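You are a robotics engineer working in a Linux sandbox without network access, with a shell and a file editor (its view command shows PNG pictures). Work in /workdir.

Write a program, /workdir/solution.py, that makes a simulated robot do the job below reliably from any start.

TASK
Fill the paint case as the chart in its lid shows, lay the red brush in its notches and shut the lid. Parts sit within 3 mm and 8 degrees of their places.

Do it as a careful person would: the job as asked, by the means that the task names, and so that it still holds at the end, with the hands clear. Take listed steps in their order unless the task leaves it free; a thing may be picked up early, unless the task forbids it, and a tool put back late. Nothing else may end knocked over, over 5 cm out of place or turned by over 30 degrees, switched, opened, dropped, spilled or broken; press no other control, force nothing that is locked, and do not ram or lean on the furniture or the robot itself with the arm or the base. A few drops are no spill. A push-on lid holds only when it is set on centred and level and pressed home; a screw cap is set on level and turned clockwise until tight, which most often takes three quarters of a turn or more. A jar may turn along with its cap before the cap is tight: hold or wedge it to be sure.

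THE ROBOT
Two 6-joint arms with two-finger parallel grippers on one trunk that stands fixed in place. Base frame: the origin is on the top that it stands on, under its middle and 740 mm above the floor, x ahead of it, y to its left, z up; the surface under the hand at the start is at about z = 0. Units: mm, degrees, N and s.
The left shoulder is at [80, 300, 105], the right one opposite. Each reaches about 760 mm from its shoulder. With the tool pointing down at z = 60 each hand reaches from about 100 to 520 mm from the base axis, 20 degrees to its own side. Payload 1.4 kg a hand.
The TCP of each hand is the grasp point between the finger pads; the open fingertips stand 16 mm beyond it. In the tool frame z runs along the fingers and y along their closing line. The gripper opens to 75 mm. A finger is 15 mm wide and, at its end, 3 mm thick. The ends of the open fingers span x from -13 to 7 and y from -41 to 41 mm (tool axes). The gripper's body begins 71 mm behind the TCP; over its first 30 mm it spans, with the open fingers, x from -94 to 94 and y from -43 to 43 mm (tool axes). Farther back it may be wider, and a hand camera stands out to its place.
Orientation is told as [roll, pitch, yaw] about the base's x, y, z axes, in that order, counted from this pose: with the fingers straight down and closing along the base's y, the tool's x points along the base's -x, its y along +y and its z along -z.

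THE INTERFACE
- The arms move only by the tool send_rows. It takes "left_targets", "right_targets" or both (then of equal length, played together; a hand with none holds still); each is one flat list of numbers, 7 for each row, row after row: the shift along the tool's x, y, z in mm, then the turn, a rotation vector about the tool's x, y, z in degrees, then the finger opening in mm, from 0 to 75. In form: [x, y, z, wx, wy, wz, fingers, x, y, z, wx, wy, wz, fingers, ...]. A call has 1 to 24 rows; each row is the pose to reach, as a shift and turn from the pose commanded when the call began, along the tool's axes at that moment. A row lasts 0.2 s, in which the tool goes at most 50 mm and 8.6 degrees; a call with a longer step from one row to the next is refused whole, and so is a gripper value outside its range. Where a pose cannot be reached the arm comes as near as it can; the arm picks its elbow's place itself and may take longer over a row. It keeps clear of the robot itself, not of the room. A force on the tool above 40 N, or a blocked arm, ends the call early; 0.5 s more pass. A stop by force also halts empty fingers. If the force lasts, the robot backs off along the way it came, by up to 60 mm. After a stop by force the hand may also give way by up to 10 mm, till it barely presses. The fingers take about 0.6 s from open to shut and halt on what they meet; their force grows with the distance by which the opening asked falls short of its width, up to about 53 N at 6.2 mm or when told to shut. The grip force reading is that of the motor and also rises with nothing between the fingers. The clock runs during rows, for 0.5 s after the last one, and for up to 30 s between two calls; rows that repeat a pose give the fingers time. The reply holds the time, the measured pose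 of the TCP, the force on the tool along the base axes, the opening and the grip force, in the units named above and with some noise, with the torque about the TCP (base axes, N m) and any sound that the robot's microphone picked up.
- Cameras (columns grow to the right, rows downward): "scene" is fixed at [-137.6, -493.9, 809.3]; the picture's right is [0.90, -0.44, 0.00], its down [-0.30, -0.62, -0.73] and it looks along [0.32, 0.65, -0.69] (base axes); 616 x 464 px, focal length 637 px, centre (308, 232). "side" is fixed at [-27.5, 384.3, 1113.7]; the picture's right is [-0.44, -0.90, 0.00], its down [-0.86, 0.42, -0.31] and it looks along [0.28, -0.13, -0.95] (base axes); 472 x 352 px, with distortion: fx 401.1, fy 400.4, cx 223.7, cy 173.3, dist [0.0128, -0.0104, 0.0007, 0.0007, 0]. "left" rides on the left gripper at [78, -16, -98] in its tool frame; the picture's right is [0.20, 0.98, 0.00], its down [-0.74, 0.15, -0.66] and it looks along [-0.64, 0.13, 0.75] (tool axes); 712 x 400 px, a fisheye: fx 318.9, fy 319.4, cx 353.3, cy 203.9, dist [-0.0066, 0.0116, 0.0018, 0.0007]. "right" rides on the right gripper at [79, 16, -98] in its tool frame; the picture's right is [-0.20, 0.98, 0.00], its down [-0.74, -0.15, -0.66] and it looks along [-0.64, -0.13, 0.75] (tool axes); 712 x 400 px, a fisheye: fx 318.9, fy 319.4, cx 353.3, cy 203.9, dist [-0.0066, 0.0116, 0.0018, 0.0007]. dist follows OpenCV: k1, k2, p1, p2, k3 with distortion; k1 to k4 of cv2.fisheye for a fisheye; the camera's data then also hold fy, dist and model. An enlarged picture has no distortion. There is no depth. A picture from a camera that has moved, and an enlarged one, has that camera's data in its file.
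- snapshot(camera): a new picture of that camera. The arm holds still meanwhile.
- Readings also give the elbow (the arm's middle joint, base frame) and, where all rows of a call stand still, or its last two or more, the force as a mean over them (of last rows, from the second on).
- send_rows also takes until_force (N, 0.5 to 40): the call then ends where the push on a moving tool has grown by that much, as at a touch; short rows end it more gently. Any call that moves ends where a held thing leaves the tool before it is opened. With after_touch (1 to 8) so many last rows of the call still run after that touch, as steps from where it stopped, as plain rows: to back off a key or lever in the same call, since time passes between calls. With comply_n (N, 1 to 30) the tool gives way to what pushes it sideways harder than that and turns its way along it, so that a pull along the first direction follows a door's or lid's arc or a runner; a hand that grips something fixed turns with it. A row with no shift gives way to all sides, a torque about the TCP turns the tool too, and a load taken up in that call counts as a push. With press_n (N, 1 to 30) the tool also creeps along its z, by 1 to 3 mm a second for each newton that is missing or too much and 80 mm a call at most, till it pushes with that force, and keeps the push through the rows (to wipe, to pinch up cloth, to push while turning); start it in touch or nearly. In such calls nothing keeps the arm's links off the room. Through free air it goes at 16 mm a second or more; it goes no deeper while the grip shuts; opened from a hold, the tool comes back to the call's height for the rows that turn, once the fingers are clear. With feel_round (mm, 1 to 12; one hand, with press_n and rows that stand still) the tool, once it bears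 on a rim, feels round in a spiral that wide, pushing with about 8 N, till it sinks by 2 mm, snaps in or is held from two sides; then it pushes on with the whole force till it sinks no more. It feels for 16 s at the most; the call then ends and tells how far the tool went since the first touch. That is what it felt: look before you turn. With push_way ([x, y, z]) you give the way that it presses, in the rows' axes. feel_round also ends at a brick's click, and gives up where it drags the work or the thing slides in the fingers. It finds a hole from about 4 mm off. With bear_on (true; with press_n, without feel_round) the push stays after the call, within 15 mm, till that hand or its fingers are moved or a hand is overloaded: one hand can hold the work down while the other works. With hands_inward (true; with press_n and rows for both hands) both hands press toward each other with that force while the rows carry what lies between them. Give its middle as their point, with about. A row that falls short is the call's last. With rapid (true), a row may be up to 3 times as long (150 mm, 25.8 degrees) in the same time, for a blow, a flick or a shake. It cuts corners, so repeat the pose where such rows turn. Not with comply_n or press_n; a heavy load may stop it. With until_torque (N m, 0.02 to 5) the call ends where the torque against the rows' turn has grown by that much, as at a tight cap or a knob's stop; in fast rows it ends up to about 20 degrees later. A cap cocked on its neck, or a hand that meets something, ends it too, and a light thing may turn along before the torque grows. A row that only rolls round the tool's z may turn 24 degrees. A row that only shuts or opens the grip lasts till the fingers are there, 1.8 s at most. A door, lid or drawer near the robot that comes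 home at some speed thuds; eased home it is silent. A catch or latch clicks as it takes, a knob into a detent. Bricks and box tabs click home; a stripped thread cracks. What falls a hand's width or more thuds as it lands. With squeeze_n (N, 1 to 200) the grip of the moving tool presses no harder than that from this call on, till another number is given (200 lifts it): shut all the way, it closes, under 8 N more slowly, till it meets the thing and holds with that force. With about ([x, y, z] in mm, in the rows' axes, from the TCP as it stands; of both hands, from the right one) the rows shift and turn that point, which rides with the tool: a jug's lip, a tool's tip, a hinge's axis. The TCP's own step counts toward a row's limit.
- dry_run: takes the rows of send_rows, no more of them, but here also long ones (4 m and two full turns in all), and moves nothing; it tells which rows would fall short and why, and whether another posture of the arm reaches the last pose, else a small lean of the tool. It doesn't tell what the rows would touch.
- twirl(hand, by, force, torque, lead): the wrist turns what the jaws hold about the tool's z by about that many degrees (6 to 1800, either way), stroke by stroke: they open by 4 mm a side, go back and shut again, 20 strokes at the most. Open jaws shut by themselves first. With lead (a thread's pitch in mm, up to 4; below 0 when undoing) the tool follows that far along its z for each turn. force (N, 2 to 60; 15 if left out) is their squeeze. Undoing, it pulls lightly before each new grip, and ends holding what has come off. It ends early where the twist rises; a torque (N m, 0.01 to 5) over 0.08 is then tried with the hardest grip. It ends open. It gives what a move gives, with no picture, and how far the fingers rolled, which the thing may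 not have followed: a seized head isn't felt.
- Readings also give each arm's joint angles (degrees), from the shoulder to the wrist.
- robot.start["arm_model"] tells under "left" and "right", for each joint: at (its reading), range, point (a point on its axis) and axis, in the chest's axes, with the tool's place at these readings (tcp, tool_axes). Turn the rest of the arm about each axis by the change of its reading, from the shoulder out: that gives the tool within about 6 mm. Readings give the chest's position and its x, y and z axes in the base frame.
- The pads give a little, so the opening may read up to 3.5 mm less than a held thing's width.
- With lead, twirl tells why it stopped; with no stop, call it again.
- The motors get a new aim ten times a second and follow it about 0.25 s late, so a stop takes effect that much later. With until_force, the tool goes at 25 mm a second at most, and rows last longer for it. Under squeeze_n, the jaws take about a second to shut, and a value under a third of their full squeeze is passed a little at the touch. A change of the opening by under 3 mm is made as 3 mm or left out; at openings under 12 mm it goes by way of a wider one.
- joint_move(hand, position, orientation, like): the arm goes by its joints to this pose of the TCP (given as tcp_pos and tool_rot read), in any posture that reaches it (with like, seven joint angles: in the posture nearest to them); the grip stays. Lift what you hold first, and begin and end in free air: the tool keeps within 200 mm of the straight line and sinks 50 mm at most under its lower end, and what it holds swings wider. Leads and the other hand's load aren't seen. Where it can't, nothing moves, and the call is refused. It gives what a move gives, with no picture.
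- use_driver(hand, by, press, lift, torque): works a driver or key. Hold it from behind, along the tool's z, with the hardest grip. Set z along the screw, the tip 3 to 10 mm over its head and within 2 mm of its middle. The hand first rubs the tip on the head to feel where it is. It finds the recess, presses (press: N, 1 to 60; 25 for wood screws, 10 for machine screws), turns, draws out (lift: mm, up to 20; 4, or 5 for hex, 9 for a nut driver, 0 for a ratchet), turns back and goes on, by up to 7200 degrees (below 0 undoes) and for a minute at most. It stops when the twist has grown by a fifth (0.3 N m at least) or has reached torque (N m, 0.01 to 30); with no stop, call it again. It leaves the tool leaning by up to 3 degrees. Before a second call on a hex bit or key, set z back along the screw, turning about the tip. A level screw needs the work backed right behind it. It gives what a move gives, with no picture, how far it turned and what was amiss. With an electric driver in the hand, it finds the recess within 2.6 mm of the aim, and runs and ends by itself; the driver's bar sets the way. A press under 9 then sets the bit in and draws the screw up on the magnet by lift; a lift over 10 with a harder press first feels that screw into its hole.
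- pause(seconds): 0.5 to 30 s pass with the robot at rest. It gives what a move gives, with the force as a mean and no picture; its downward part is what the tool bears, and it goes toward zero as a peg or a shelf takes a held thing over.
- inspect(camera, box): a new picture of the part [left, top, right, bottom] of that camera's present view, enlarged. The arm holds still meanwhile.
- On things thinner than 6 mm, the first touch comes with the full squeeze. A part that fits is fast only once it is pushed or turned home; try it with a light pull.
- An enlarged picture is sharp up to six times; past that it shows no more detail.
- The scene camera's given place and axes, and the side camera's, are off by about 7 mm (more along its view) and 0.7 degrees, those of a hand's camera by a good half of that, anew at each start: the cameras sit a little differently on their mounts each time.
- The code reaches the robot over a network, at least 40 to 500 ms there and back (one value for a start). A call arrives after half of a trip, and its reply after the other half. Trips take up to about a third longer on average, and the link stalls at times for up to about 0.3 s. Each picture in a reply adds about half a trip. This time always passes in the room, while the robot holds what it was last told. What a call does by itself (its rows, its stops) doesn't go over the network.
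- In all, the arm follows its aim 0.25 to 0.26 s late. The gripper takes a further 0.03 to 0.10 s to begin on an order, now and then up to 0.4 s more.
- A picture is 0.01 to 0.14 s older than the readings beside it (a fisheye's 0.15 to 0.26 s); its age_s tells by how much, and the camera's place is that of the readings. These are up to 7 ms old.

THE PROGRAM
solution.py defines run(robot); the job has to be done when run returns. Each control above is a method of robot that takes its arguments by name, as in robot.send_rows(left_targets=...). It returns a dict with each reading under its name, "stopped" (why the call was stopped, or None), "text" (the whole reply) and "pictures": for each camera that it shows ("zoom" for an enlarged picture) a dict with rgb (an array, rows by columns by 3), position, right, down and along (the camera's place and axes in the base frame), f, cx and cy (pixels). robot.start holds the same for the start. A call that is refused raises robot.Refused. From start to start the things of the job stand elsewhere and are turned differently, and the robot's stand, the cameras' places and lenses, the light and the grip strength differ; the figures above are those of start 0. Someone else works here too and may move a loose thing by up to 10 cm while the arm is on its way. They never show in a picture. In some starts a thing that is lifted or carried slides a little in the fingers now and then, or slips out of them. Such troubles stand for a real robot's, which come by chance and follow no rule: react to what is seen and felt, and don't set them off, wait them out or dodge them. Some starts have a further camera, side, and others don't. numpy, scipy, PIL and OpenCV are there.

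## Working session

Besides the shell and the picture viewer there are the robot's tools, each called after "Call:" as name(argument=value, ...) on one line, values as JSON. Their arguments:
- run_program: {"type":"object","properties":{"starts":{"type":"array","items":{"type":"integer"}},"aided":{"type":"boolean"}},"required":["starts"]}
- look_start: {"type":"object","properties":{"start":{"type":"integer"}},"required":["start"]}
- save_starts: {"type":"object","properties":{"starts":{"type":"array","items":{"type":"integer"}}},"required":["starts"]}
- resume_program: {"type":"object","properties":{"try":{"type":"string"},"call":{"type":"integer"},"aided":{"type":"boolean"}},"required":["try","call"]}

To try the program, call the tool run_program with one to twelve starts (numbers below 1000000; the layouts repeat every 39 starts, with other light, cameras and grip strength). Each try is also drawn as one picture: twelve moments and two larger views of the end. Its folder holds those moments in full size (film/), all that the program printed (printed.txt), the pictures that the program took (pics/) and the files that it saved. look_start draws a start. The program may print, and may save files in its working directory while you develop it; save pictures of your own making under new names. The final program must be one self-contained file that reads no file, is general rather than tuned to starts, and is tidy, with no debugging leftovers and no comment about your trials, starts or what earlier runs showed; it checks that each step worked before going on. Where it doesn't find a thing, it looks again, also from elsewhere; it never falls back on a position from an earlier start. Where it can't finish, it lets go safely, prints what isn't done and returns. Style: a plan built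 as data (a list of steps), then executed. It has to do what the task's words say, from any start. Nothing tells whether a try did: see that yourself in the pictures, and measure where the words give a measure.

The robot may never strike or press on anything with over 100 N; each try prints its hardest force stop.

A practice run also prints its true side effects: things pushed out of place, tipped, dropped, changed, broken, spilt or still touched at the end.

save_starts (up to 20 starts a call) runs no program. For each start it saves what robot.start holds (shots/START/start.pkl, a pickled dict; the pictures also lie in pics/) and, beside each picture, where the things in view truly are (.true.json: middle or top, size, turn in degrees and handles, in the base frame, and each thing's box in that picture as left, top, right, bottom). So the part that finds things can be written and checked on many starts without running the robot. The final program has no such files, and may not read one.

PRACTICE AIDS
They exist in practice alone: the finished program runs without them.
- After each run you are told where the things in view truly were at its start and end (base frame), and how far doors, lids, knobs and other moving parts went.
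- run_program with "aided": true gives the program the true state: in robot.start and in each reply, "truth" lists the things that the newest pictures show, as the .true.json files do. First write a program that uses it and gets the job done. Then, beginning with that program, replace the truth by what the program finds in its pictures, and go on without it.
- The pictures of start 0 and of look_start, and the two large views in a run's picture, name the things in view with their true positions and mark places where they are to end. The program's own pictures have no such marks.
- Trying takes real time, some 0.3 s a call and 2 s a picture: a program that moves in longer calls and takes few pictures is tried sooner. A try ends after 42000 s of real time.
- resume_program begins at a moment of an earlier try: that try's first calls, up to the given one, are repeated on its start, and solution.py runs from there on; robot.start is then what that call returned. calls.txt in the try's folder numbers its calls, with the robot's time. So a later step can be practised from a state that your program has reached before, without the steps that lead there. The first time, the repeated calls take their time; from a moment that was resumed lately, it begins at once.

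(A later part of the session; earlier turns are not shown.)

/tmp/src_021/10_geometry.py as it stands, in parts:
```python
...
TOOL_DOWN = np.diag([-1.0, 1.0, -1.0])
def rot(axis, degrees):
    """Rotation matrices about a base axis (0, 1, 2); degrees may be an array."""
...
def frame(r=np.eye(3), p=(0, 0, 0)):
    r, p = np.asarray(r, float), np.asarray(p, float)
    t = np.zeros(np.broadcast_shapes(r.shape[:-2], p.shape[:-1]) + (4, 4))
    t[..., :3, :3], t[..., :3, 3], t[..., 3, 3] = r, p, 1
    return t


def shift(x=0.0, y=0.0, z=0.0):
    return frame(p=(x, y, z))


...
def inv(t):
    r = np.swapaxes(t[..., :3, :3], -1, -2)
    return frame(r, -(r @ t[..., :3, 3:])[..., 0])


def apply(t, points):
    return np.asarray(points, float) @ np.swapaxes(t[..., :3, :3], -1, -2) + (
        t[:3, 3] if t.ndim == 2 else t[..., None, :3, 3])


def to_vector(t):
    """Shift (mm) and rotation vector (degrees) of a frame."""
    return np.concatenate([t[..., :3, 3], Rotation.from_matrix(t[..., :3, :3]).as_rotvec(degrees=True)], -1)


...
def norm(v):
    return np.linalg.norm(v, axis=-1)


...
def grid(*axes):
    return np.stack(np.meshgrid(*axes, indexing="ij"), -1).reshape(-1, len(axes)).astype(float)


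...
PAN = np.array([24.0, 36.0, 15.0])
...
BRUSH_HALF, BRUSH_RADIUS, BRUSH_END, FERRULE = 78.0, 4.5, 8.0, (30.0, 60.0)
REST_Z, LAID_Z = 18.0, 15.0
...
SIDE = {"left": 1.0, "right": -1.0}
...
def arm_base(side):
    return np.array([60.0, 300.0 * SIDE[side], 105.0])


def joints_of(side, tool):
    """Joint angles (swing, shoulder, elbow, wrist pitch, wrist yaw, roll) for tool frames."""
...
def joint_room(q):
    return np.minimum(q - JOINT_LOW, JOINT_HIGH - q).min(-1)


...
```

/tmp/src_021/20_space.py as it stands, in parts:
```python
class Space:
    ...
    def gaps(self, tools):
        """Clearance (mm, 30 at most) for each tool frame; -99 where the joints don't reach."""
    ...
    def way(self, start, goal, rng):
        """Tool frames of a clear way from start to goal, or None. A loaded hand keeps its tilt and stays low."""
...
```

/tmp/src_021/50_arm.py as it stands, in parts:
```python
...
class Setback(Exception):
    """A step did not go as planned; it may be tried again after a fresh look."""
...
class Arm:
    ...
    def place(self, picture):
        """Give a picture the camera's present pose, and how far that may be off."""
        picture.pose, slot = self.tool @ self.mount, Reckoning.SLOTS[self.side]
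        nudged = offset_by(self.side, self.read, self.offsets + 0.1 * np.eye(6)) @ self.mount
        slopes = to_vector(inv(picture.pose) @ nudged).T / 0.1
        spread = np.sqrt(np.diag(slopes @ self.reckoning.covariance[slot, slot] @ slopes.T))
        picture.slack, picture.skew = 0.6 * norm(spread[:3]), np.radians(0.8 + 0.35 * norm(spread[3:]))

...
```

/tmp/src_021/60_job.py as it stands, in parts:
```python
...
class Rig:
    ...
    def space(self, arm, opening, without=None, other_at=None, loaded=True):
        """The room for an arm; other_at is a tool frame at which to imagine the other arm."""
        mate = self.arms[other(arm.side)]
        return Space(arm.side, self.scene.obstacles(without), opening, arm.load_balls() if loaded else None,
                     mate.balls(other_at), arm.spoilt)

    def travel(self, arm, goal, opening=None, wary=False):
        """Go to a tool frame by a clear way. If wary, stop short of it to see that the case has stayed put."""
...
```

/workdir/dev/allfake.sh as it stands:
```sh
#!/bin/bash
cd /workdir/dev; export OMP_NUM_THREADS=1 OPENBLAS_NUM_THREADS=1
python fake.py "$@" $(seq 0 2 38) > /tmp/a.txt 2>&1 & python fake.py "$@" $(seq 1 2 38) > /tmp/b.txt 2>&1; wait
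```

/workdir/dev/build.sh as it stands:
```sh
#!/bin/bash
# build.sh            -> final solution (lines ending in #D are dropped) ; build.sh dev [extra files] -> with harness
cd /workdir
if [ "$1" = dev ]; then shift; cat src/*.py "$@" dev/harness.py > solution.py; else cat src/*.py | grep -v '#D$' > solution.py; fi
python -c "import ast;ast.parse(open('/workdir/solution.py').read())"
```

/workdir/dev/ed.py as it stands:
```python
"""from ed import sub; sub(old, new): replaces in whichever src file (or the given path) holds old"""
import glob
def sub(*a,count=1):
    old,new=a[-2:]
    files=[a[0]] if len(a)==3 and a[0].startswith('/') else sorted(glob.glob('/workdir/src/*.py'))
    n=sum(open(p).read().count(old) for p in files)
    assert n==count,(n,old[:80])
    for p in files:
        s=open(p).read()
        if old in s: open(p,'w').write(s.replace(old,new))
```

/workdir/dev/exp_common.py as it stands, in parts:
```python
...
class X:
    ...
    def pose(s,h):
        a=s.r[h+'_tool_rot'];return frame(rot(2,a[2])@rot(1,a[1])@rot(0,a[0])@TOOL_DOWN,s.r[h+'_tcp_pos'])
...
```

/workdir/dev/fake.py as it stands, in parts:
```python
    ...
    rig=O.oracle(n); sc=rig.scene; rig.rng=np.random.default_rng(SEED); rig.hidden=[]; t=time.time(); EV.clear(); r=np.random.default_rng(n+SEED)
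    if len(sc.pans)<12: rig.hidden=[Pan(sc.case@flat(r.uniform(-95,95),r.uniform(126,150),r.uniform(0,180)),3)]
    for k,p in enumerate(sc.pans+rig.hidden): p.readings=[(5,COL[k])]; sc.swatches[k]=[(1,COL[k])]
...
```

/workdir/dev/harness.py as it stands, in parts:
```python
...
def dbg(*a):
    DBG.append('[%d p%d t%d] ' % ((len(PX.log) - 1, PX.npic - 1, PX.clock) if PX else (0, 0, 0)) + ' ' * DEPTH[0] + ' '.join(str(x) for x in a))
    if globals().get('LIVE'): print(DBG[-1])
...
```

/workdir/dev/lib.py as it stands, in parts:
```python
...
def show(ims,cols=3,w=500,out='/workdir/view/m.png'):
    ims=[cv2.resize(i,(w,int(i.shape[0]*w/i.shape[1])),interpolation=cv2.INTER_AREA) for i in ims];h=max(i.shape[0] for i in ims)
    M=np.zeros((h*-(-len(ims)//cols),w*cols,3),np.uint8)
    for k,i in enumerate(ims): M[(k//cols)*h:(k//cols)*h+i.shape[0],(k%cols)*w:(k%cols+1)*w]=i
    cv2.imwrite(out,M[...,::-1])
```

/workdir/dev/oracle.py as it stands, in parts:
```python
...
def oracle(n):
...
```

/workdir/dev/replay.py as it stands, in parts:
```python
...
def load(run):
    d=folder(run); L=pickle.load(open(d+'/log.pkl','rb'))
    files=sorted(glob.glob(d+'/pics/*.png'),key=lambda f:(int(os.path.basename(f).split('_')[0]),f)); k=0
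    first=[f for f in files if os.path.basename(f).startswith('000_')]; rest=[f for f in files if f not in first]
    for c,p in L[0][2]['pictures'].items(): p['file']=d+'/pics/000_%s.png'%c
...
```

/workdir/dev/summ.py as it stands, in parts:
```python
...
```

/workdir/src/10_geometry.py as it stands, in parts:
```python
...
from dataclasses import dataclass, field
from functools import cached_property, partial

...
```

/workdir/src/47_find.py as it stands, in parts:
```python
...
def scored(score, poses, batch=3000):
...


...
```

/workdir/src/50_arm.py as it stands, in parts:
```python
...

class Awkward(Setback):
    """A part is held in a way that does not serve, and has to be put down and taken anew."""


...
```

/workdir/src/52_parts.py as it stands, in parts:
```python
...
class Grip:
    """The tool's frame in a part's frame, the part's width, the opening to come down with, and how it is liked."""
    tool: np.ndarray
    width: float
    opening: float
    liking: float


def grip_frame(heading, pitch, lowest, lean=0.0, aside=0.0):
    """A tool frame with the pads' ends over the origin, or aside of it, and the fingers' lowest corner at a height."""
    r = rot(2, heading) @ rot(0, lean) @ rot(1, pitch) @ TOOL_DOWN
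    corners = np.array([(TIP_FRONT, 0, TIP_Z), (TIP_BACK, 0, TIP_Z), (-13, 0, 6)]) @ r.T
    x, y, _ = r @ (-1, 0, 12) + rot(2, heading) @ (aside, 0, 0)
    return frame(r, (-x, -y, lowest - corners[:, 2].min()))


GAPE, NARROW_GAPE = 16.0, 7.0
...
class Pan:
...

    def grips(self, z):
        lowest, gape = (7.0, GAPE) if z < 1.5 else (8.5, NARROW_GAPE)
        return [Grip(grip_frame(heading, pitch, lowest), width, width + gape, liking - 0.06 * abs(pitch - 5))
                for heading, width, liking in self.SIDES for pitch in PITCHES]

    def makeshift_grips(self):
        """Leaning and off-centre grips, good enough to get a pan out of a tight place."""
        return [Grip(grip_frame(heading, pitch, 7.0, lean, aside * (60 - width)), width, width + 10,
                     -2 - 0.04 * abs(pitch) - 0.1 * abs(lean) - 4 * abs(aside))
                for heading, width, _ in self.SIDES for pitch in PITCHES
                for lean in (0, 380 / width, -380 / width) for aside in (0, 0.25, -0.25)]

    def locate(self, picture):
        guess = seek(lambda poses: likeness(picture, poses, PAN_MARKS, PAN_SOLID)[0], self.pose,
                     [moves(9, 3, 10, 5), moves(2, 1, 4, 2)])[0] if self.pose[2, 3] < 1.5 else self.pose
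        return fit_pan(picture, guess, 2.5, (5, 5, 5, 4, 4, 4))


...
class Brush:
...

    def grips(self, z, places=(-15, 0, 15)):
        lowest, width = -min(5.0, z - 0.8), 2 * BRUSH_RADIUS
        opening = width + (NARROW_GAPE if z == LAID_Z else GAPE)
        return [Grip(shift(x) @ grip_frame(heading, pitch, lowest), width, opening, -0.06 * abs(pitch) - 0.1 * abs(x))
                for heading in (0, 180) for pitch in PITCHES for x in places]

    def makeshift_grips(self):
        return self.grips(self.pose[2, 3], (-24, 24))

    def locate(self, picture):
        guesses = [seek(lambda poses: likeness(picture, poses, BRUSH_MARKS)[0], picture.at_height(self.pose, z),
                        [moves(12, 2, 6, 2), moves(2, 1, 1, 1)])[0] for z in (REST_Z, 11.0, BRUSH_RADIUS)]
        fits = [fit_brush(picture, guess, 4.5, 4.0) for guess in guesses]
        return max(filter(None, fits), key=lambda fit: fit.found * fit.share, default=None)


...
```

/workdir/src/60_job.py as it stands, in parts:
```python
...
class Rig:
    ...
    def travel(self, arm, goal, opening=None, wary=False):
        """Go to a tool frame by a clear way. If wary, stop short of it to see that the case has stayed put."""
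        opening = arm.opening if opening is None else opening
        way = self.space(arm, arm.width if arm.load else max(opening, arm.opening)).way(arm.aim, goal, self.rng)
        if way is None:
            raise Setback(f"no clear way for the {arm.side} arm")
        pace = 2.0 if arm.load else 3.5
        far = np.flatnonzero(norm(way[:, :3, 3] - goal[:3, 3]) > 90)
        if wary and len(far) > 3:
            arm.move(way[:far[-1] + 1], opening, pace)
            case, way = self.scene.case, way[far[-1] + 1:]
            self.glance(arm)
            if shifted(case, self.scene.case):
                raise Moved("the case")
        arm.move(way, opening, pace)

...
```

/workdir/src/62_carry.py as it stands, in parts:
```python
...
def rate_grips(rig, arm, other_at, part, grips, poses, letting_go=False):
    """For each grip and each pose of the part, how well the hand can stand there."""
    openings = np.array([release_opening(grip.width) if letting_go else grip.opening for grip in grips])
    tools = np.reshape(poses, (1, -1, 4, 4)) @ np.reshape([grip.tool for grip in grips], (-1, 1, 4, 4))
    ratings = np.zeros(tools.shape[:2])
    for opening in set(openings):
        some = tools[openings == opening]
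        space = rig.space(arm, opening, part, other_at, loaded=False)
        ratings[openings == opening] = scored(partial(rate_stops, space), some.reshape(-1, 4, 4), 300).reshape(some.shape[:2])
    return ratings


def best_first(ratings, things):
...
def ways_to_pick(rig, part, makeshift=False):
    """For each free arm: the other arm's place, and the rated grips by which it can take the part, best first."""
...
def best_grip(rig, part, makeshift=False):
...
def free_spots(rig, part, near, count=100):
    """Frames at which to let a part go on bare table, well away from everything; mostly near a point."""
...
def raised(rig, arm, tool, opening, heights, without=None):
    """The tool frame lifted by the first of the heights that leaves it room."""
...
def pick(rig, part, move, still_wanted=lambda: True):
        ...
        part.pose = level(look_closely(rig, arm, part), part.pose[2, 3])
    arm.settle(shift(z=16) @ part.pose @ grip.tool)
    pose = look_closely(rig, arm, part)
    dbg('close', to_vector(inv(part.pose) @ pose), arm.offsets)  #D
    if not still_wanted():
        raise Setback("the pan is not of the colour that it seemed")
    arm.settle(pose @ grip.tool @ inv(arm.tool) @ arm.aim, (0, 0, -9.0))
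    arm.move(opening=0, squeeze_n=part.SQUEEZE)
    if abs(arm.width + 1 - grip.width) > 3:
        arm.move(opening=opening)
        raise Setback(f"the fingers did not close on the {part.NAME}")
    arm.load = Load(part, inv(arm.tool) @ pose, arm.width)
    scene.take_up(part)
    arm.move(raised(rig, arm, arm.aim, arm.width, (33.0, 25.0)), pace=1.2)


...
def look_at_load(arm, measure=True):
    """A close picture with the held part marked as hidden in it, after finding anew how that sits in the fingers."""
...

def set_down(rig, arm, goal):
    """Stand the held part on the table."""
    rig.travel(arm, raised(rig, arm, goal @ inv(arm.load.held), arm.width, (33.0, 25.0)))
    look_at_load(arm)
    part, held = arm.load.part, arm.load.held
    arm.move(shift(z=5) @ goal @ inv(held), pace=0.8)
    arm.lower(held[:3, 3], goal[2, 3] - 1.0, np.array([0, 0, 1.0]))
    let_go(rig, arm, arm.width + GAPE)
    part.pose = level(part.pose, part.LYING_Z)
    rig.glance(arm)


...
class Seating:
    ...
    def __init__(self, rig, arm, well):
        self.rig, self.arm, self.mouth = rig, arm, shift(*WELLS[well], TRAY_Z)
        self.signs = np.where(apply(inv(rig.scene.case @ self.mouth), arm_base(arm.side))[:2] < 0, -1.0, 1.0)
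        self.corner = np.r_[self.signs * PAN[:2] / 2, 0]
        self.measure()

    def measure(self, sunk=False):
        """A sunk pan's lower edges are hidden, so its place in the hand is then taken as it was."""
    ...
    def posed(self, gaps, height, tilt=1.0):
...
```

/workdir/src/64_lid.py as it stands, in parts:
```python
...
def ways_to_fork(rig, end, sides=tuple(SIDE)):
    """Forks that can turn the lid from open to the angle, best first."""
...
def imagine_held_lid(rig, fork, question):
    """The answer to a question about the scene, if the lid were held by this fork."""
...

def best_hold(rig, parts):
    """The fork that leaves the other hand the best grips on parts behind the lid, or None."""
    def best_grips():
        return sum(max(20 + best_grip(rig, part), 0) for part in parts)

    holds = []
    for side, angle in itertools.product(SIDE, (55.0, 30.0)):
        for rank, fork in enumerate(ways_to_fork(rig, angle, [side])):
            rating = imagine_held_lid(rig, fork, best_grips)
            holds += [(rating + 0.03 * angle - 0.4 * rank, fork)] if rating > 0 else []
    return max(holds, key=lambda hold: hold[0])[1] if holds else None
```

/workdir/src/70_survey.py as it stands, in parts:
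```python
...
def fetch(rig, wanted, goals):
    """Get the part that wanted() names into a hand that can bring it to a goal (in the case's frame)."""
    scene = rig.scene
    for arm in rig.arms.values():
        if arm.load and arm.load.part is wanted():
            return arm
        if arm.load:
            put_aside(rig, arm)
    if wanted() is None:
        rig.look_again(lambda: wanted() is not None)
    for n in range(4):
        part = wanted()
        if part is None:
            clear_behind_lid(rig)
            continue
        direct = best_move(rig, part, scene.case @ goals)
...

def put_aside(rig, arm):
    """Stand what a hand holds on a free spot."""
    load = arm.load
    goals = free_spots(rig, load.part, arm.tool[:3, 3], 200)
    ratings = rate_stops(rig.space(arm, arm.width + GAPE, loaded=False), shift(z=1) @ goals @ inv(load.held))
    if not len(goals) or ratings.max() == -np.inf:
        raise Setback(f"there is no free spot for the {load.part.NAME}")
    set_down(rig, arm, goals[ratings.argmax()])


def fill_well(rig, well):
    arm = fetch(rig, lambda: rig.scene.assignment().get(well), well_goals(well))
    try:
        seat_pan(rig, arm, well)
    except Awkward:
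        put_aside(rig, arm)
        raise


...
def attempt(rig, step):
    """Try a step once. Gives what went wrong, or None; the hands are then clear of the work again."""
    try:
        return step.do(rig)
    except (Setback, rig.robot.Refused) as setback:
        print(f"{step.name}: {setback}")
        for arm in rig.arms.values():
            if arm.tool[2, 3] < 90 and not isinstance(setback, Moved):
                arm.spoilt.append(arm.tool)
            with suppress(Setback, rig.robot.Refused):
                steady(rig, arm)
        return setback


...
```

```bash
cd /workdir/dev && cat > t19.py <<'E'
from oracle import *
for a in sys.argv[1:]:
    n,x,y=map(int,a.split(',')); rig=oracle(n); sc=rig.scene
    p=min(sc.pans+[sc.brush],key=lambda p:norm(p.pose[:2,3]-(x,y))); print(n,to_vector(p.pose)[[0,1,5]],'in case frame',to_vector(inv(sc.case)@p.pose)[[0,1,5]],'case',to_vector(sc.case)[[0,1,5]])
    for side,angle in itertools.product(SIDE,(55.,30.)):
        F=ways_to_fork(rig,angle,[side]); print('  ',side,angle,[(f.x,f.flip,round(imagine_held_lid(rig,f,lambda:best_grip(rig,p)),1),round(imagine_held_lid(rig,f,lambda:best_grip(rig,p,True)),1)) for f in F])
    sc.lid=30; print('   free',[(a.side,r and (round(r[0][0],1),)) for a,_,r in ways_to_pick(rig,p,True)])
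E
python t19.py 12,526,88 24,510,-63 32,593,62 37,34,-161 18,636,-51 2>&1 | sed 's/np.float64//g'; python - <<'E'
import sys; sys.path.insert(0,'/workdir/dev')
from lib import *
show([cv2.imread(f'/workdir/shots/{n}/pics/000_scene.png')[...,::-1] for n in (12,24,32,37,18,3)],3,616)
E
```

```text
12 [ 526.   88. -179.] in case frame [ 78. 189. -89.] case [337. 166. -90.]
   left 55.0 [(-90, -1, -inf, (5.0)), (-50, -1, -inf, (5.0)), (-104, -1, -inf, (5.0)), (-104, 1, -inf, (5.0)), (-90, 1, -inf, (5.0)), (50, 1, -inf, (5.0)), (-50, 1, -inf, (5.0)), (90, 1, -inf, (5.0)), (104, 1, -inf, (4.1)), (50, -1, -inf, (5.0)), (90, -1, -inf, (5.0)), (104, -1, -inf, (5.0))]
   left 30.0 [(-104, -1, -inf, (5.0)), (-90, -1, -inf, (5.0)), (-50, -1, -inf, (5.0)), (-104, 1, -inf, (5.0)), (-90, 1, -inf, (5.0)), (104, 1, -inf, -inf), (50, 1, -inf, (5.0)), (90, 1, -inf, (4.1)), (-50, 1, -inf, (5.0))]
   right 55.0 [(90, -1, -inf, -inf), (50, -1, -inf, -inf), (-50, -1, -inf, -inf), (-90, -1, -inf, -inf), (-104, -1, -inf, -inf)]
   right 30.0 [(90, -1, -inf, -inf), (50, -1, -inf, -inf)]
   free [('left', ((9.0),)), ('right', ((5.0),))]
24 [510. -63. -58.] in case frame [-180.    168.47  141.  ] case [394.65 154.89 161.  ]
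   left 55.0 [(-50, -1, -inf, -inf), (-90, -1, -inf, -inf), (-104, -1, -inf, -inf), (90, -1, -inf, -inf), (50, -1, -inf, -inf), (104, -1, -inf, -inf)]
   left 30.0 [(104, -1, -inf, -inf), (90, -1, -inf, -inf), (50, -1, -inf, -inf), (-50, -1, -inf, -inf), (-90, -1, -inf, -inf), (-104, -1, -inf, -inf)]
   right 55.0 []
   right 30.0 []
   free [('left', ((8.2),)), ('right', [])]
32 [ 593.   62. -108.] in case frame [-252.45  150.43   71.  ] case [ 337.97  208.   -179.  ]
   left 55.0 [(90, -1, -inf, -inf), (-104, -1, -inf, -inf), (104, -1, -inf, -inf), (50, -1, -inf, -inf), (-50, -1, -inf, -inf), (-90, -1, -inf, -inf)]
   left 30.0 [(90, -1, -inf, -inf), (50, -1, -inf, -inf), (104, -1, -inf, -inf), (-50, -1, -inf, -inf), (-90, -1, -inf, -inf), (-104, -1, -inf, -inf)]
   right 55.0 []
   right 30.0 []
   free [('left', ((6.8),)), ('right', [])]
37 [  34. -161.    0.] in case frame [ 163. -462.   90.] case [496.   2. -90.]
   left 55.0 [(50, 1, -inf, (5.6)), (90, 1, -inf, (5.6)), (104, 1, -inf, (5.6)), (50, -1, -inf, (5.6))]
   left 30.0 [(50, 1, -inf, (5.6)), (90, 1, -inf, (5.6)), (104, 1, -inf, (5.6)), (50, -1, -inf, (5.6))]
   right 55.0 [(104, 1, -inf, -inf), (90, 1, -inf, -inf), (90, -1, -inf, -inf), (104, -1, -inf, -inf), (50, 1, -inf, -inf), (50, -1, -inf, -inf), (-50, -1, -inf, -inf), (-90, -1, -inf, -inf), (-104, -1, -inf, -inf), (-50, 1, -inf, -inf)]
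   right 30.0 [(104, 1, -inf, -inf), (90, 1, -inf, -inf), (104, -1, -inf, -inf), (90, -1, -inf, -inf), (50, 1, -inf, -inf), (50, -1, -inf, -inf), (-50, -1, -inf, -inf), (-90, -1, -inf, -inf), (-104, -1, -inf, -inf), (-50, 1, -inf, -inf)]
   free [('left', []), ('right', ((5.6),))]
18 [636. -51. 173.] in case frame [ 155.35  291.27 -100.  ] case [337.   88.9 -87. ]
   left 55.0 [(-50, 1, -inf, (3.1)), (90, 1, -inf, -inf), (104, 1, -inf, -inf), (-90, -1, -inf, (3.1)), (-104, 1, -inf, (3.1)), (-90, 1, -inf, (3.1)), (50, 1, -inf, (3.1)), (-104, -1, -inf, (3.1)), (-50, -1, -inf, (3.1))]
   left 30.0 [(-104, 1, -inf, (3.1)), (-90, 1, -inf, (3.1)), (-50, 1, -inf, (3.1)), (50, 1, -inf, (3.1)), (104, 1, -inf, -inf), (90, 1, -inf, -inf), (-90, -1, -inf, (3.1)), (-104, -1, -inf, (3.1)), (-50, -1, -inf, (3.1))]
   right 55.0 [(90, -1, -inf, -inf), (104, -1, -inf, -inf), (-50, -1, -inf, -inf), (-90, -1, -inf, -inf), (-104, -1, -inf, -inf), (50, 1, -inf, (2.7))]
   right 30.0 [(104, -1, -inf, -inf), (90, -1, -inf, -inf), (-50, -1, -inf, -inf), (-90, -1, -inf, -inf), (-104, -1, -inf, -inf), (50, 1, -inf, (2.7))]
   free [('left', ((2.7),)), ('right', ((3.1),))]
```

View /workdir/view/m.png

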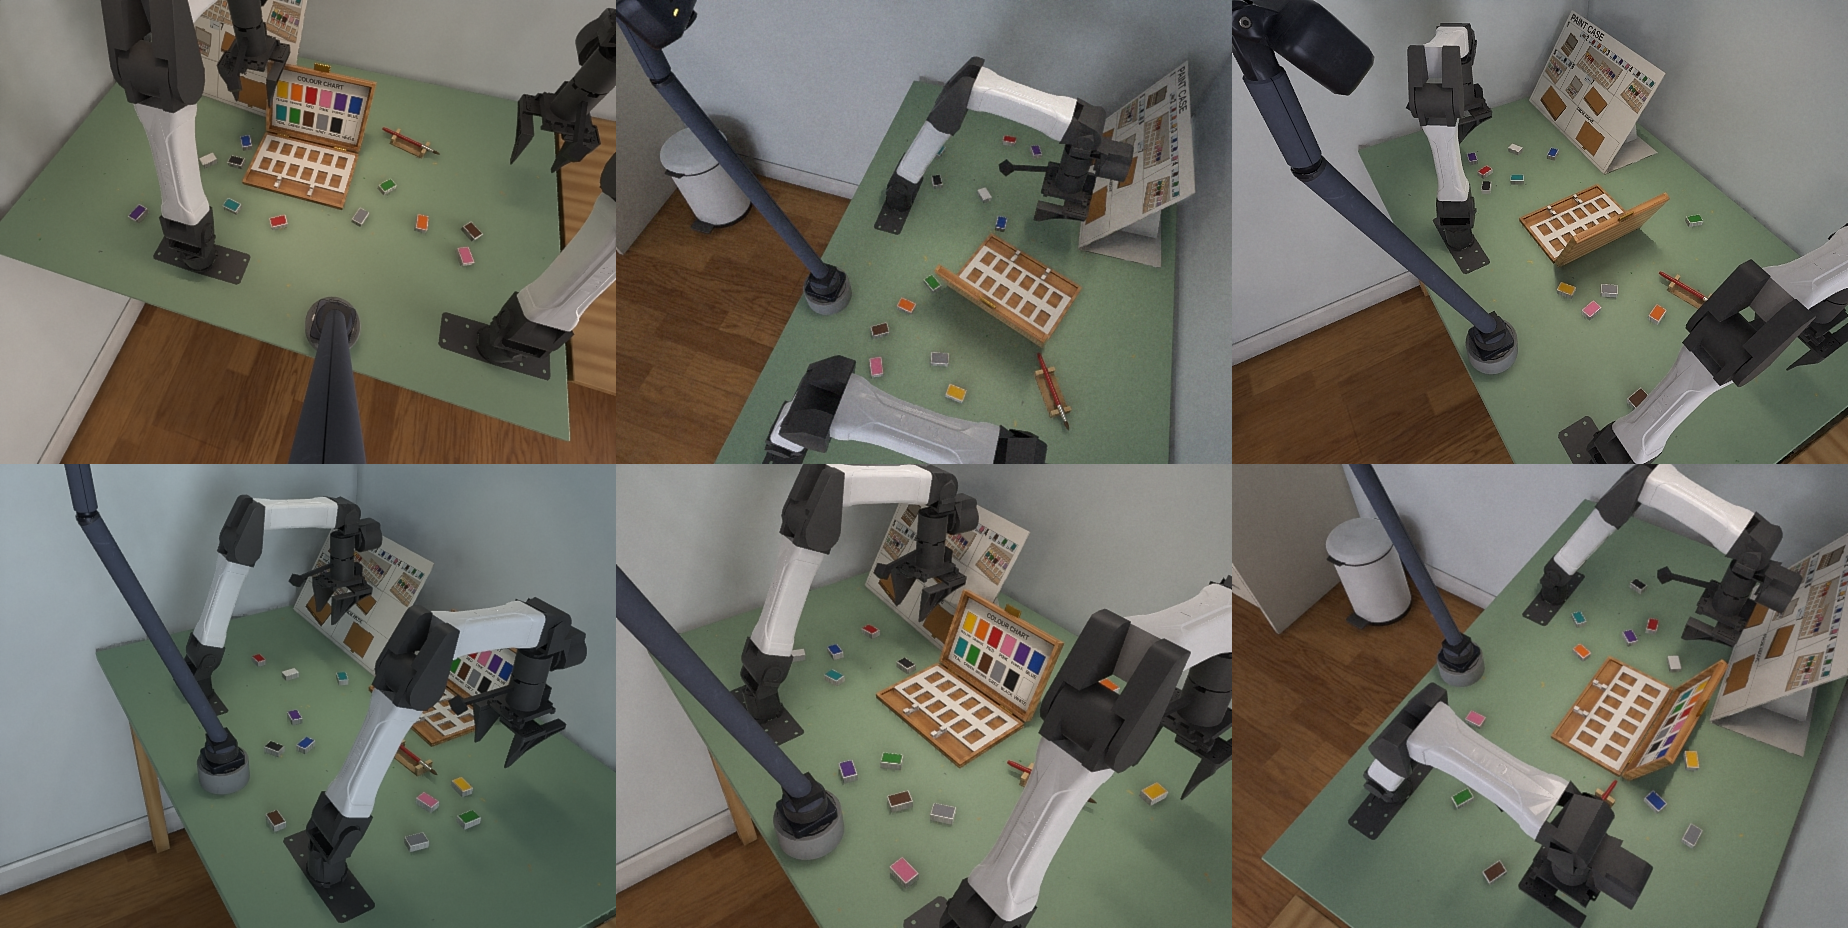

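```bash
cd /workdir/dev && python - <<'E'
from ed import sub
sub('''    """The tool's frame in a part's frame, the part's width, the opening to come down with, and how it is liked."""
    tool: np.ndarray
    width: float
''','''    """tool is the tool's frame in a part's as the fingers come down, squared that after the pads have turned the part."""
    tool: np.ndarray
    squared: np.ndarray
    width: float
''')
sub('''def grip_frame(heading, pitch, lowest, lean=0.0, aside=0.0):
    """A tool frame with the pads' ends over the origin, or aside of it, and the fingers' lowest corner at a height."""
    r = rot(2, heading) @ rot(0, lean) @ rot(1, pitch) @ TOOL_DOWN
''','''@cache
def grip_frame(heading, pitch, lowest, aside=0.0, lean=0.0):
    """A tool frame with the pads' ends over the origin, or aside of it, and the fingers' lowest corner at a height."""
    r = rot(2, heading) @ rot(0, lean) @ rot(1, pitch) @ TOOL_DOWN
''')
sub('import cached_property, partial','import cache, cached_property, partial')
s=open('/workdir/src/52_parts.py').read()
a=s.index('    def grips(self, z):\n        lowest, gape'); b=s.index('    def locate(self, picture):\n        guess = seek')
s=s[:a]+'''    def grips(self, z):
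        lowest, gape = (7.0, GAPE) if z < 1.5 else (8.5, NARROW_GAPE)
        return [Grip(*[grip_frame(heading, pitch, lowest)] * 2, width, width + gape, liking - 0.06 * abs(pitch - 5))
                for heading, width, liking in self.SIDES for pitch in PITCHES]

    def makeshift_grips(self):
        """Off-centre, leaning and skew grips, good enough to get a pan out of a tight place."""
        ways = [way for way in itertools.product((0, 1, -1), repeat=3) if not (way[0] and way[2])]
        return [Grip(grip_frame(heading + 20 * skew, pitch, 7.0, aside * (15 - width / 4), lean * 380 / width),
                     grip_frame(heading, pitch, 7.0), width, width + 10 + 8 * abs(skew),
                     -2 - 0.04 * abs(pitch) - abs(aside) - 1.2 * abs(lean) - 1.5 * abs(skew))
                for heading, width, _ in self.SIDES for pitch in PITCHES for aside, lean, skew in ways]

'''+s[b:]
a=s.index('    def grips(self, z, places'); b=s.index('    def locate(self, picture):\n        guesses = [seek')
s=s[:a]+'''    def grips(self, z, places=(-15, 0, 15)):
        """Being round, it can be taken off its rest by leaning fingers."""
        lowest, width = -min(5.0, z - 0.8), 2 * BRUSH_RADIUS
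        opening = width + (NARROW_GAPE if z == LAID_Z else GAPE)
        squares = [(shift(x) @ grip_frame(heading, pitch, lowest), -0.06 * abs(pitch) - 0.1 * abs(x))
                   for heading in (0, 180) for pitch in PITCHES for x in places]
        return [Grip(frame(rot(0, lean)) @ square, square, width, opening + abs(lean) / 6, liking - 0.12 * abs(lean))
                for square, liking in squares for lean in ((0, 17, -17, 34, -34) if z == REST_Z else (0,))]

    def makeshift_grips(self):
        return self.grips(self.pose[2, 3], (-24, 24))

'''+s[b:]
open('/workdir/src/52_parts.py','w').write(s)
sub('''    tools = np.reshape(poses, (1, -1, 4, 4)) @ np.reshape([grip.tool for grip in grips], (-1, 1, 4, 4))
''','''    tools = np.reshape([grip.squared if letting_go else grip.tool for grip in grips], (-1, 1, 4, 4))
    tools = np.reshape(poses, (1, -1, 4, 4)) @ tools
''')
sub('''    if abs(arm.width + 1 - grip.width) > 3:
''','''    if not grip.width - 4 < arm.width < max(grip.width + 2, opening - 8):
''')
sub('''    look_at_load(arm)
    part, held = arm.load.part, arm.load.held
''','''    with suppress(Awkward):
        look_at_load(arm)
    part, held = arm.load.part, arm.load.held
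''')
s=open('/workdir/src/64_lid.py').read()
a=s.index('def best_hold')
s=s[:a]+'''def best_hold(rig, parts):
    """The fork that leaves the other hand the best grips on parts behind the lid, or None."""
    def grips_left(fork, makeshift):
        return imagine_held_lid(rig, fork, lambda: [max(20 + best_grip(rig, part, makeshift), 0) for part in parts])

    forks = [(0.03 * angle - 0.4 * rank, fork) for side, angle in itertools.product(SIDE, (55.0, 30.0))
             for rank, fork in enumerate(ways_to_fork(rig, angle, [side]))]
    best, best_rating = None, 0.0
    for makeshift in (False, True):
        for liking, fork in forks:
            grips = grips_left(fork, makeshift) if liking > 0 or not makeshift else [0]
            if any(grips) and sum(grips) + liking > best_rating:
                best, best_rating = fork, sum(grips) + liking
        if best_rating > 21 * len(parts):
            break
    return best
'''
open('/workdir/src/64_lid.py','w').write(s)
sub('''        self.signs = np.where(apply(inv(rig.scene.case @ self.mouth), arm_base(arm.side))[:2] < 0, -1.0, 1.0)
        self.corner = np.r_[self.signs * PAN[:2] / 2, 0]
        self.measure()
''','''        self.place = rig.scene.case @ self.mouth
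        self.signs = max(grid((1, -1), (1, -1)), key=self.rate_corner)
        self.measure()

    @property
    def corner(self):
        return np.r_[self.signs * PAN[:2] / 2, 0]

    def rate_corner(self, signs):
        """The corner toward the arm's base is best, unless the tilted hand would come near the lid."""
        self.signs, arm = signs, self.arm
        tool = self.place @ self.posed(self.HOVER_GAP, 8.0) @ inv(arm.load.gripped)
        room = min(self.rig.space(arm, arm.width, loaded=False).gaps(tool)[0], joint_room(joints_of(arm.side, tool)))
        return min(room, 5) + 0.8 * signs @ np.sign(apply(inv(self.place), arm_base(arm.side))[:2])
''')
E
sed -i 's/if len(sc.pans)<12: rig.hidden=/if n==37: sc.pans.append(Pan(flat(150,420,20),3))\n    if len(sc.pans)<12: rig.hidden=/' fake.py
export OMP_NUM_THREADS=1; (python fake.py 12 24 23 27 > /tmp/a.txt 2>&1 & python fake.py 32 37 18 29 > /tmp/b.txt 2>&1; wait);  sort -n /tmp/a.txt /tmp/b.txt | cut -c1-420 | sed "s/'z': (-1.0, [^)]*)//"
```

```text
12 OK 31s 235 lid(l -90 55); via*2; lid(l 90 -4) {}
18 OK 19s 195 via; lid(l -104 -4) {}
23 OK 67s 244 lid(l 90 55); via*2; lid(l 90 -4) {}
24 OK 37s 227 via*3; lid(l 104 -4) {}
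27 OK 38s 226 lid(l -90 30); via*2; !fetch out pans from behind the lid: no clear way for the right arm; lid(r 90 -4) {}
29 OK 39s 229 lid(l -90 30); via*3; !fetch out pans from behind the lid: no clear way for the right arm; lid(r -104 -4) {}
32 OK 52s 236 via*4; lid(l 90 -4) {}
37 OK 25s 212 via*2; lid(r 104 -4) {}
```

```bash
cd /workdir && cd dev && OMP_NUM_THREADS=1 python fake.py -v 27 2>&1 | head -8
```

```text
  pick right pan [ 489 -153] 21 36.0 -0.3 -> [ 142 -158    0]
fetch out pans from behind the lid: no clear way for the right arm
  pick right pan [ 269 -521] 22 36.0 -0.9 -> [393 -32   6]
  pick right pan [ 517 -294] 18 36.0 -0.3 -> [395 -67   6]
  pick left pan [ 88 -20] 20 36.0 -2.1 -> [ 396 -102    6]
  pick right pan [ 302 -391] 23 36.0 -0.9 -> [ 397 -137    6]
  pick right pan [368  98] 21 36.0 -1.5 -> [ 398 -172    6]
  pick right pan [145 -36] 23 36.0 -0.9 -> [ 400 -207    6]
```

```bash
cd /workdir/dev && python - <<'E'
from ed import sub
sub('''class Awkward(Setback):''','''class Blocked(Setback):
    """No clear way was found."""


class Awkward(Setback):''')
sub('''raise Setback(f"no clear way for the {arm.side} arm")''','''raise Blocked(f"no clear way for the {arm.side} arm")''')
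sub('''def set_down(rig, arm, goal):
    """Stand the held part on the table."""
    rig.travel(arm, raised(rig, arm, goal @ inv(arm.load.held), arm.width, (33.0, 25.0)))
''','''def set_down(rig, arm, *wanted):
    """Stand the held part on the table: at a wanted frame if the way there is clear, else on any free spot."""
    spots = free_spots(rig, arm.load.part, arm.tool[:3, 3], 200)
    tools = shift(z=1) @ spots @ inv(arm.load.held)
    ratings = scored(partial(rate_stops, rig.space(arm, arm.width + GAPE, loaded=False)), tools)
    others = best_first(ratings - 0.02 * norm(tools[:, :3, 3] - arm.tool[:3, 3]), spots)[:20:5]
    for goal in [*wanted, *(spot for _, spot in others)]:
        with suppress(Blocked):
            rig.travel(arm, raised(rig, arm, goal @ inv(arm.load.held), arm.width, (33.0, 25.0)))
            break
    else:
        raise Setback(f"there is no free spot for the {arm.load.part.NAME}")
''')
s=open('/workdir/src/70_survey.py').read()
a=s.index('def put_aside'); b=s.index('def fill_well')
s=(s[:a]+s[b:]).replace('put_aside(rig, arm)','set_down(rig, arm)')
open('/workdir/src/70_survey.py','w').write(s)
sub('''    except (Setback, rig.robot.Refused) as setback:
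        print(f"{step.name}: {setback}")
''','''    except Exception as setback:
        print(f"{step.name}: {setback}")
        isinstance(setback, Setback) or dbg('!!CRASH', __import__('traceback').format_exc())  #D
''')
sub('''            with suppress(Setback, rig.robot.Refused):
''','''            with suppress(Exception):
''')
E
OMP_NUM_THREADS=1 python fake.py 27 2>&1 | cut -c1-300; cd .. && dev/build.sh dev
```

```text
27 OK 64s 226 lid(l -90 30); via; lid(r 90 -4) {'z': (-1.0, 'pan[ 489 -153]:move/lower/set_down/clear_behind_lid')}
```

Call:
run_program(starts=[42,63,39], aided=true)

```text
start 42: the program ran to its end; ended at 1221 s after 561 calls; force stops 0; side effects: none; picture: runs/022_start42/film.png
truly, at the start (base frame, mm): paint case middle [343.0, 74.0, 9.0], turned -91.0 degrees; paint pan middle [524.0, 55.0, 8.0], turned -150.0 degrees; paint pan middle [207.0, 175.0, 8.0], turned -108.0 degrees; paint pan middle [310.0, 330.0, 8.0], turned -165.0 degrees; paint pan middle [106.0, -95.0, 8.0], turned 93.0 degrees; paint pan middle [281.0, 271.0, 8.0], turned -130.0 degrees; paint pan middle [500.0, -62.0, 8.0], turned -108.0 degrees; paint pan middle [153.0, 258.0, 8.0], turned 52.0 degrees; paint pan middle [186.0, -248.0, 8.0], turned 154.0 degrees; paint pan middle [315.0, -329.0, 8.0], turned 156.0 degrees; paint pan middle [584.0, -86.0, 8.0], turned 177.0 degrees; paint pan middle [225.0, 430.0, 8.0], turned -103.0 degrees; paint pan middle [398.0, 256.0, 8.0], turned -145.0 degrees; watercolour brush middle [411.0, -145.0, 18.0], turned -95.0 degrees; brush rest middle [411.0, -145.0, 10.0], turned -95.0 degrees; leaflet middle [591.0, 381.0, 133.0], turned -83.0 degrees
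truly, at the end (base frame, mm): paint case middle [343.0, 74.0, 9.0], turned -91.0 degrees; paint pan middle [385.0, 161.0, 14.0], turned -91.0 degrees; paint pan middle [384.0, 125.0, 14.0], turned -91.0 degrees; paint pan middle [383.0, 91.0, 14.0], turned 89.0 degrees; paint pan middle [382.0, 56.0, 14.0], turned 89.0 degrees; paint pan middle [381.0, 20.0, 14.0], turned 89.0 degrees; paint pan middle [380.0, -15.0, 14.0], turned -92.0 degrees; paint pan middle [329.0, 162.0, 14.0], turned -92.0 degrees; paint pan middle [328.0, 127.0, 14.0], turned 89.0 degrees; paint pan middle [327.0, 92.0, 14.0], turned -91.0 degrees; paint pan middle [326.0, 57.0, 14.0], turned 89.0 degrees; paint pan middle [326.0, 22.0, 14.0], turned -91.0 degrees; paint pan middle [324.0, -13.0, 14.0], turned 89.0 degrees; watercolour brush middle [283.0, 75.0, 15.0], turned -91.0 degrees; brush rest middle [413.0, -145.0, 10.0], turned -95.0 degrees; paint case lid middle [340.0, 74.0, 25.0], turned to -0.0 degrees (shut 0.0, open 112.0)
truly, parts that move: paint case lid turns from 0 (shut) to 112 (open) degrees: 112 at the start, -0 to 112 on the way, -0 at the end
fetch out pans from behind the lid: the pan was not where it had been
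fill well 1 of the front row: the pan was not where it had been
fill well 1 of the front row: it is not found, or no hand can take it
lay the brush in its notches: the brush is not seen in its notches
The case is filled, the brush laid in and the lid shut.
calls 562 pics 212 clock 1220.7 real 1443 robot 1102

start 63: the program ran to its end; ended at 2309 s after 1098 calls; force stops 0; side effects: none; picture: runs/022_start63/film.png
truly, at the start (base frame, mm): paint case middle [394.0, 153.0, 9.0], turned 161.0 degrees; paint pan middle [330.0, -125.0, 8.0], turned 86.0 degrees; paint pan middle [174.0, 24.0, 8.0], turned 82.0 degrees; paint pan middle [281.0, 594.0, 8.0], turned 93.0 degrees; paint pan middle [161.0, -124.0, 8.0], turned -152.0 degrees; paint pan middle [360.0, 576.0, 8.0], turned -155.0 degrees; paint pan middle [323.0, 307.0, 8.0], turned 3.0 degrees; paint pan middle [106.0, 492.0, 8.0], turned -11.0 degrees; paint pan middle [212.0, 95.0, 8.0], turned -126.0 degrees; paint pan middle [140.0, -47.0, 8.0], turned 124.0 degrees; paint pan middle [279.0, -68.0, 8.0], turned 104.0 degrees; paint pan middle [133.0, 388.0, 8.0], turned 27.0 degrees; paint pan middle [262.0, 382.0, 8.0], turned -139.0 degrees; watercolour brush middle [510.0, -63.0, 18.0], turned -58.0 degrees; paint case lid middle [353.0, 36.0, 84.0], turned to 112.0 degrees (shut 0.0, open 112.0); brush rest middle [510.0, -63.0, 10.0], turned -58.0 degrees
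truly, at the end (base frame, mm): paint case middle [393.0, 151.0, 9.0], turned 161.0 degrees; paint pan middle [463.0, 86.0, 14.0], turned 161.0 degrees; paint pan middle [431.0, 97.0, 14.0], turned 161.0 degrees; paint pan middle [397.0, 108.0, 14.0], turned -19.0 degrees; paint pan middle [364.0, 119.0, 14.0], turned 161.0 degrees; paint pan middle [331.0, 131.0, 14.0], turned 161.0 degrees; paint pan middle [298.0, 142.0, 14.0], turned -19.0 degrees; paint pan middle [482.0, 139.0, 14.0], turned -19.0 degrees; paint pan middle [209.0, 241.0, 12.0], turned 32.0 degrees; paint pan middle [140.0, -47.0, 8.0], turned 124.0 degrees; paint pan middle [279.0, -68.0, 8.0], turned 104.0 degrees; paint pan middle [133.0, 388.0, 8.0], turned 27.0 degrees; paint pan middle [262.0, 382.0, 8.0], turned -139.0 degrees; watercolour brush middle [510.0, -63.0, 18.0], turned -58.0 degrees; paint case lid middle [354.0, 35.0, 84.0], turned to 112.0 degrees (shut 0.0, open 112.0); brush rest middle [510.0, -63.0, 10.0], turned -58.0 degrees
truly, parts that move: paint case lid turns from 0 (shut) to 112 (open) degrees: 112 at the start, 27.8 to 112 on the way, 112 at the end
fill well 1 of the back row: it is not found, or no hand can take it
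fill well 1 of the back row: the pan was not where it had been
fill well 1 of the back row: the pan was not where it had been
fill well 1 of the back row: the case was not where it had been
fill well 3 of the back row: the pan was not where it had been
fill well 4 of the back row: the pan was not where it had been
fill well 2 of the front row: the pan left the left hand
fill well 2 of the front row: it is not found, or no hand can take it
fill well 2 of the front row: it is not found, or no hand can take it
fill well 2 of the front row: it is not found, or no hand can take it
fill well 2 of the front row: it is not found, or no hand can take it
fill well 2 of the front row: it is not found, or no hand can take it
fill well 2 of the front row: it is not found, or no hand can take it
Not done: fill well 2 of the front row; fill well 3 of the front row; fill well 4 of the front row; fill well 5 of the front row; fill well 6 of the front row; lay the brush in its notches; shut the lid
calls 1099 pics 368 clock 2309.3 real 2597 robot 1952

start 39: the program ran to its end; ended at 1263 s after 686 calls; force stops 0; side effects: none; picture: runs/022_start39/film.png
truly, at the start (base frame, mm): paint case middle [355.0, 184.0, 9.0], turned -176.0 degrees; paint pan middle [292.0, -125.0, 8.0], turned 15.0 degrees; paint pan middle [248.0, 35.0, 8.0], turned 87.0 degrees; paint pan middle [218.0, 352.0, 8.0], turned 11.0 degrees; paint pan middle [152.0, 100.0, 8.0], turned -29.0 degrees; paint pan middle [297.0, 405.0, 8.0], turned -96.0 degrees; paint pan middle [297.0, 313.0, 8.0], turned -7.0 degrees; paint pan middle [266.0, 557.0, 8.0], turned 51.0 degrees; paint pan middle [413.0, -33.0, 8.0], turned -74.0 degrees; paint pan middle [230.0, -91.0, 8.0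], turned 142.0 degrees; paint pan middle [408.0, -165.0, 8.0], turned -97.0 degrees; paint pan middle [257.0, 463.0, 8.0], turned -90.0 degrees; paint pan middle [203.0, 581.0, 8.0], turned -109.0 degrees; watercolour brush middle [319.0, 0.0, 18.0], turned -114.0 degrees; paint case lid middle [364.0, 61.0, 84.0], turned to 112.0 degrees (shut 0.0, open 112.0); leaflet middle [561.0, 501.0, 133.0], turned -91.0 degrees
truly, at the end (base frame, mm): paint case middle [354.0, 186.0, 9.0], turned -176.0 degrees; paint pan middle [444.0, 152.0, 14.0], turned -176.0 degrees; paint pan middle [409.0, 150.0, 14.0], turned -176.0 degrees; paint pan middle [374.0, 147.0, 14.0], turned 4.0 degrees; paint pan middle [339.0, 145.0, 14.0], turned 4.0 degrees; paint pan middle [304.0, 142.0, 14.0], turned -176.0 degrees; paint pan middle [269.0, 139.0, 14.0], turned 4.0 degrees; paint pan middle [440.0, 208.0, 14.0], turned 4.0 degrees; paint pan middle [405.0, 205.0, 14.0], turned -176.0 degrees; paint pan middle [370.0, 203.0, 14.0], turned -176.0 degrees; paint pan middle [335.0, 200.0, 14.0], turned 3.0 degrees; paint pan middle [300.0, 198.0, 14.0], turned 4.0 degrees; paint pan middle [265.0, 195.0, 14.0], turned -176.0 degrees; watercolour brush middle [350.0, 245.0, 15.0], turned -176.0 degrees; paint case lid middle [353.0, 188.0, 25.0], turned to -0.0 degrees (shut 0.0, open 112.0); brush rest middle [321.0, -1.0, 10.0], turned -114.0 degrees
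truly, parts that move: paint case lid turns from 0 (shut) to 112 (open) degrees: 112 at the start, -0 to 112 on the way, -0 at the end
fill well 1 of the back row: the pan was not where it had been
fill well 2 of the back row: the pan was not where it had been
fill well 2 of the front row: no clear way for the left arm
fill well 4 of the front row: the pan does not sit in its well
fill well 5 of the front row: the pan did not go into its well
fill well 5 of the front row: the pan was not where it had been
The case is filled, the brush laid in and the lid shut.
calls 687 pics 289 clock 1263.3 real 1633 robot 1230
```

```bash
cd /workdir; for s in 42 63 39; do echo == $s; grep -E '!!|SOUND|STOP|load ' runs/022_start$s/dbg.txt | cut -c1-170 | head -30; done
```

```text
== 42
[42 p20 t104]   !! Moved the pan was not where it had been
[76 p28 t201]     load 0.28/128 slipped 0.31/125
[122 p41 t299]     load 0.64/127 slipped 0.64/128
[270 p99 t590]   !! Moved the pan was not where it had been
[290 p106 t665]     load 0.77/119 slipped 0.79/121
[409 p158 t905]     load 0.41/109 slipped 0.55/120
[477 p183 t1046]     load 0.62/122 slipped 0.59/121
[512 p198 t1117]     load 0.79/47 slipped 0.85/46
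[517 p199 t1125]    !! Setback the brush is not seen in its notches
[556 p210 t1207]     SOUND heard: thud
== 63
[140 p53 t292]   !! Moved the pan was not where it had been
[163 p70 t331]   !! Moved the pan was not where it had been
[179 p79 t361]    !! Moved the case was not where it had been
[224 p98 t449]   !! Moved the pan was not where it had been
[261 p115 t513]   !! Moved the pan was not where it had been
[376 p160 t738]    !! Setback the pan left the left hand
== 39
[34 p21 t86]   !! Moved the pan was not where it had been
[105 p55 t215]   !! Moved the pan was not where it had been
[144 p76 t309]     load 0.12/132 slipped 0.88/130
[190 p93 t383]     load 0.80/123 slipped 0.93/123
[209 p101 t409]     load 0.80/122 slipped 0.83/118
[251 p119 t474]     load 0.74/126 slipped 0.76/125
[351 p160 t641]    !! Blocked no clear way for the left arm
[432 p193 t833]    !! Setback the pan does not sit in its well
[444 p198 t850]     load 0.38/122 slipped 0.96/138
[470 p209 t896]     load 0.78/122 slipped 0.78/148
[472 p210 t902]     load 0.78/149 slipped 0.78/149
[478 p212 t910]     load 0.77/149 slipped 0.77/149
[480 p213 t914]     load 0.79/149 slipped 0.79/149
[486 p215 t922]     load 0.77/149 slipped 0.78/149
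[488 p216 t926]     load 0.79/149 slipped 0.79/149
[490 p217 t929]     load 0.80/149 slipped 0.79/149
[496 p219 t938]     load 0.79/149 slipped 0.78/149
[498 p220 t941]     load 0.77/149 slipped 0.77/149
[500 p221 t945]     load 0.79/149 slipped 0.78/149
[505 p222 t953]   !! Awkward the pan did not go into its well
[518 p226 t978]   !! Moved the pan was not where it had been
[561 p245 t1045]     load 0.50/120 slipped 0.69/121
[563 p246 t1051]     load 0.66/121 slipped 0.66/121
[577 p252 t1069]     load 0.61/119 slipped 0.68/118
[579 p253 t1073]     load 0.65/119 slipped 0.70/121
[594 p259 t1093]     load 0.58/119 slipped 0.65/118
[596 p260 t1097]     load 0.58/119 slipped 0.62/121
[611 p266 t1116]     load 0.60/119 slipped 0.67/118
[613 p267 t1120]     load 0.66/119 slipped 0.66/119
[634 p275 t1161]     load 0.34/45 slipped 0.84/43
```

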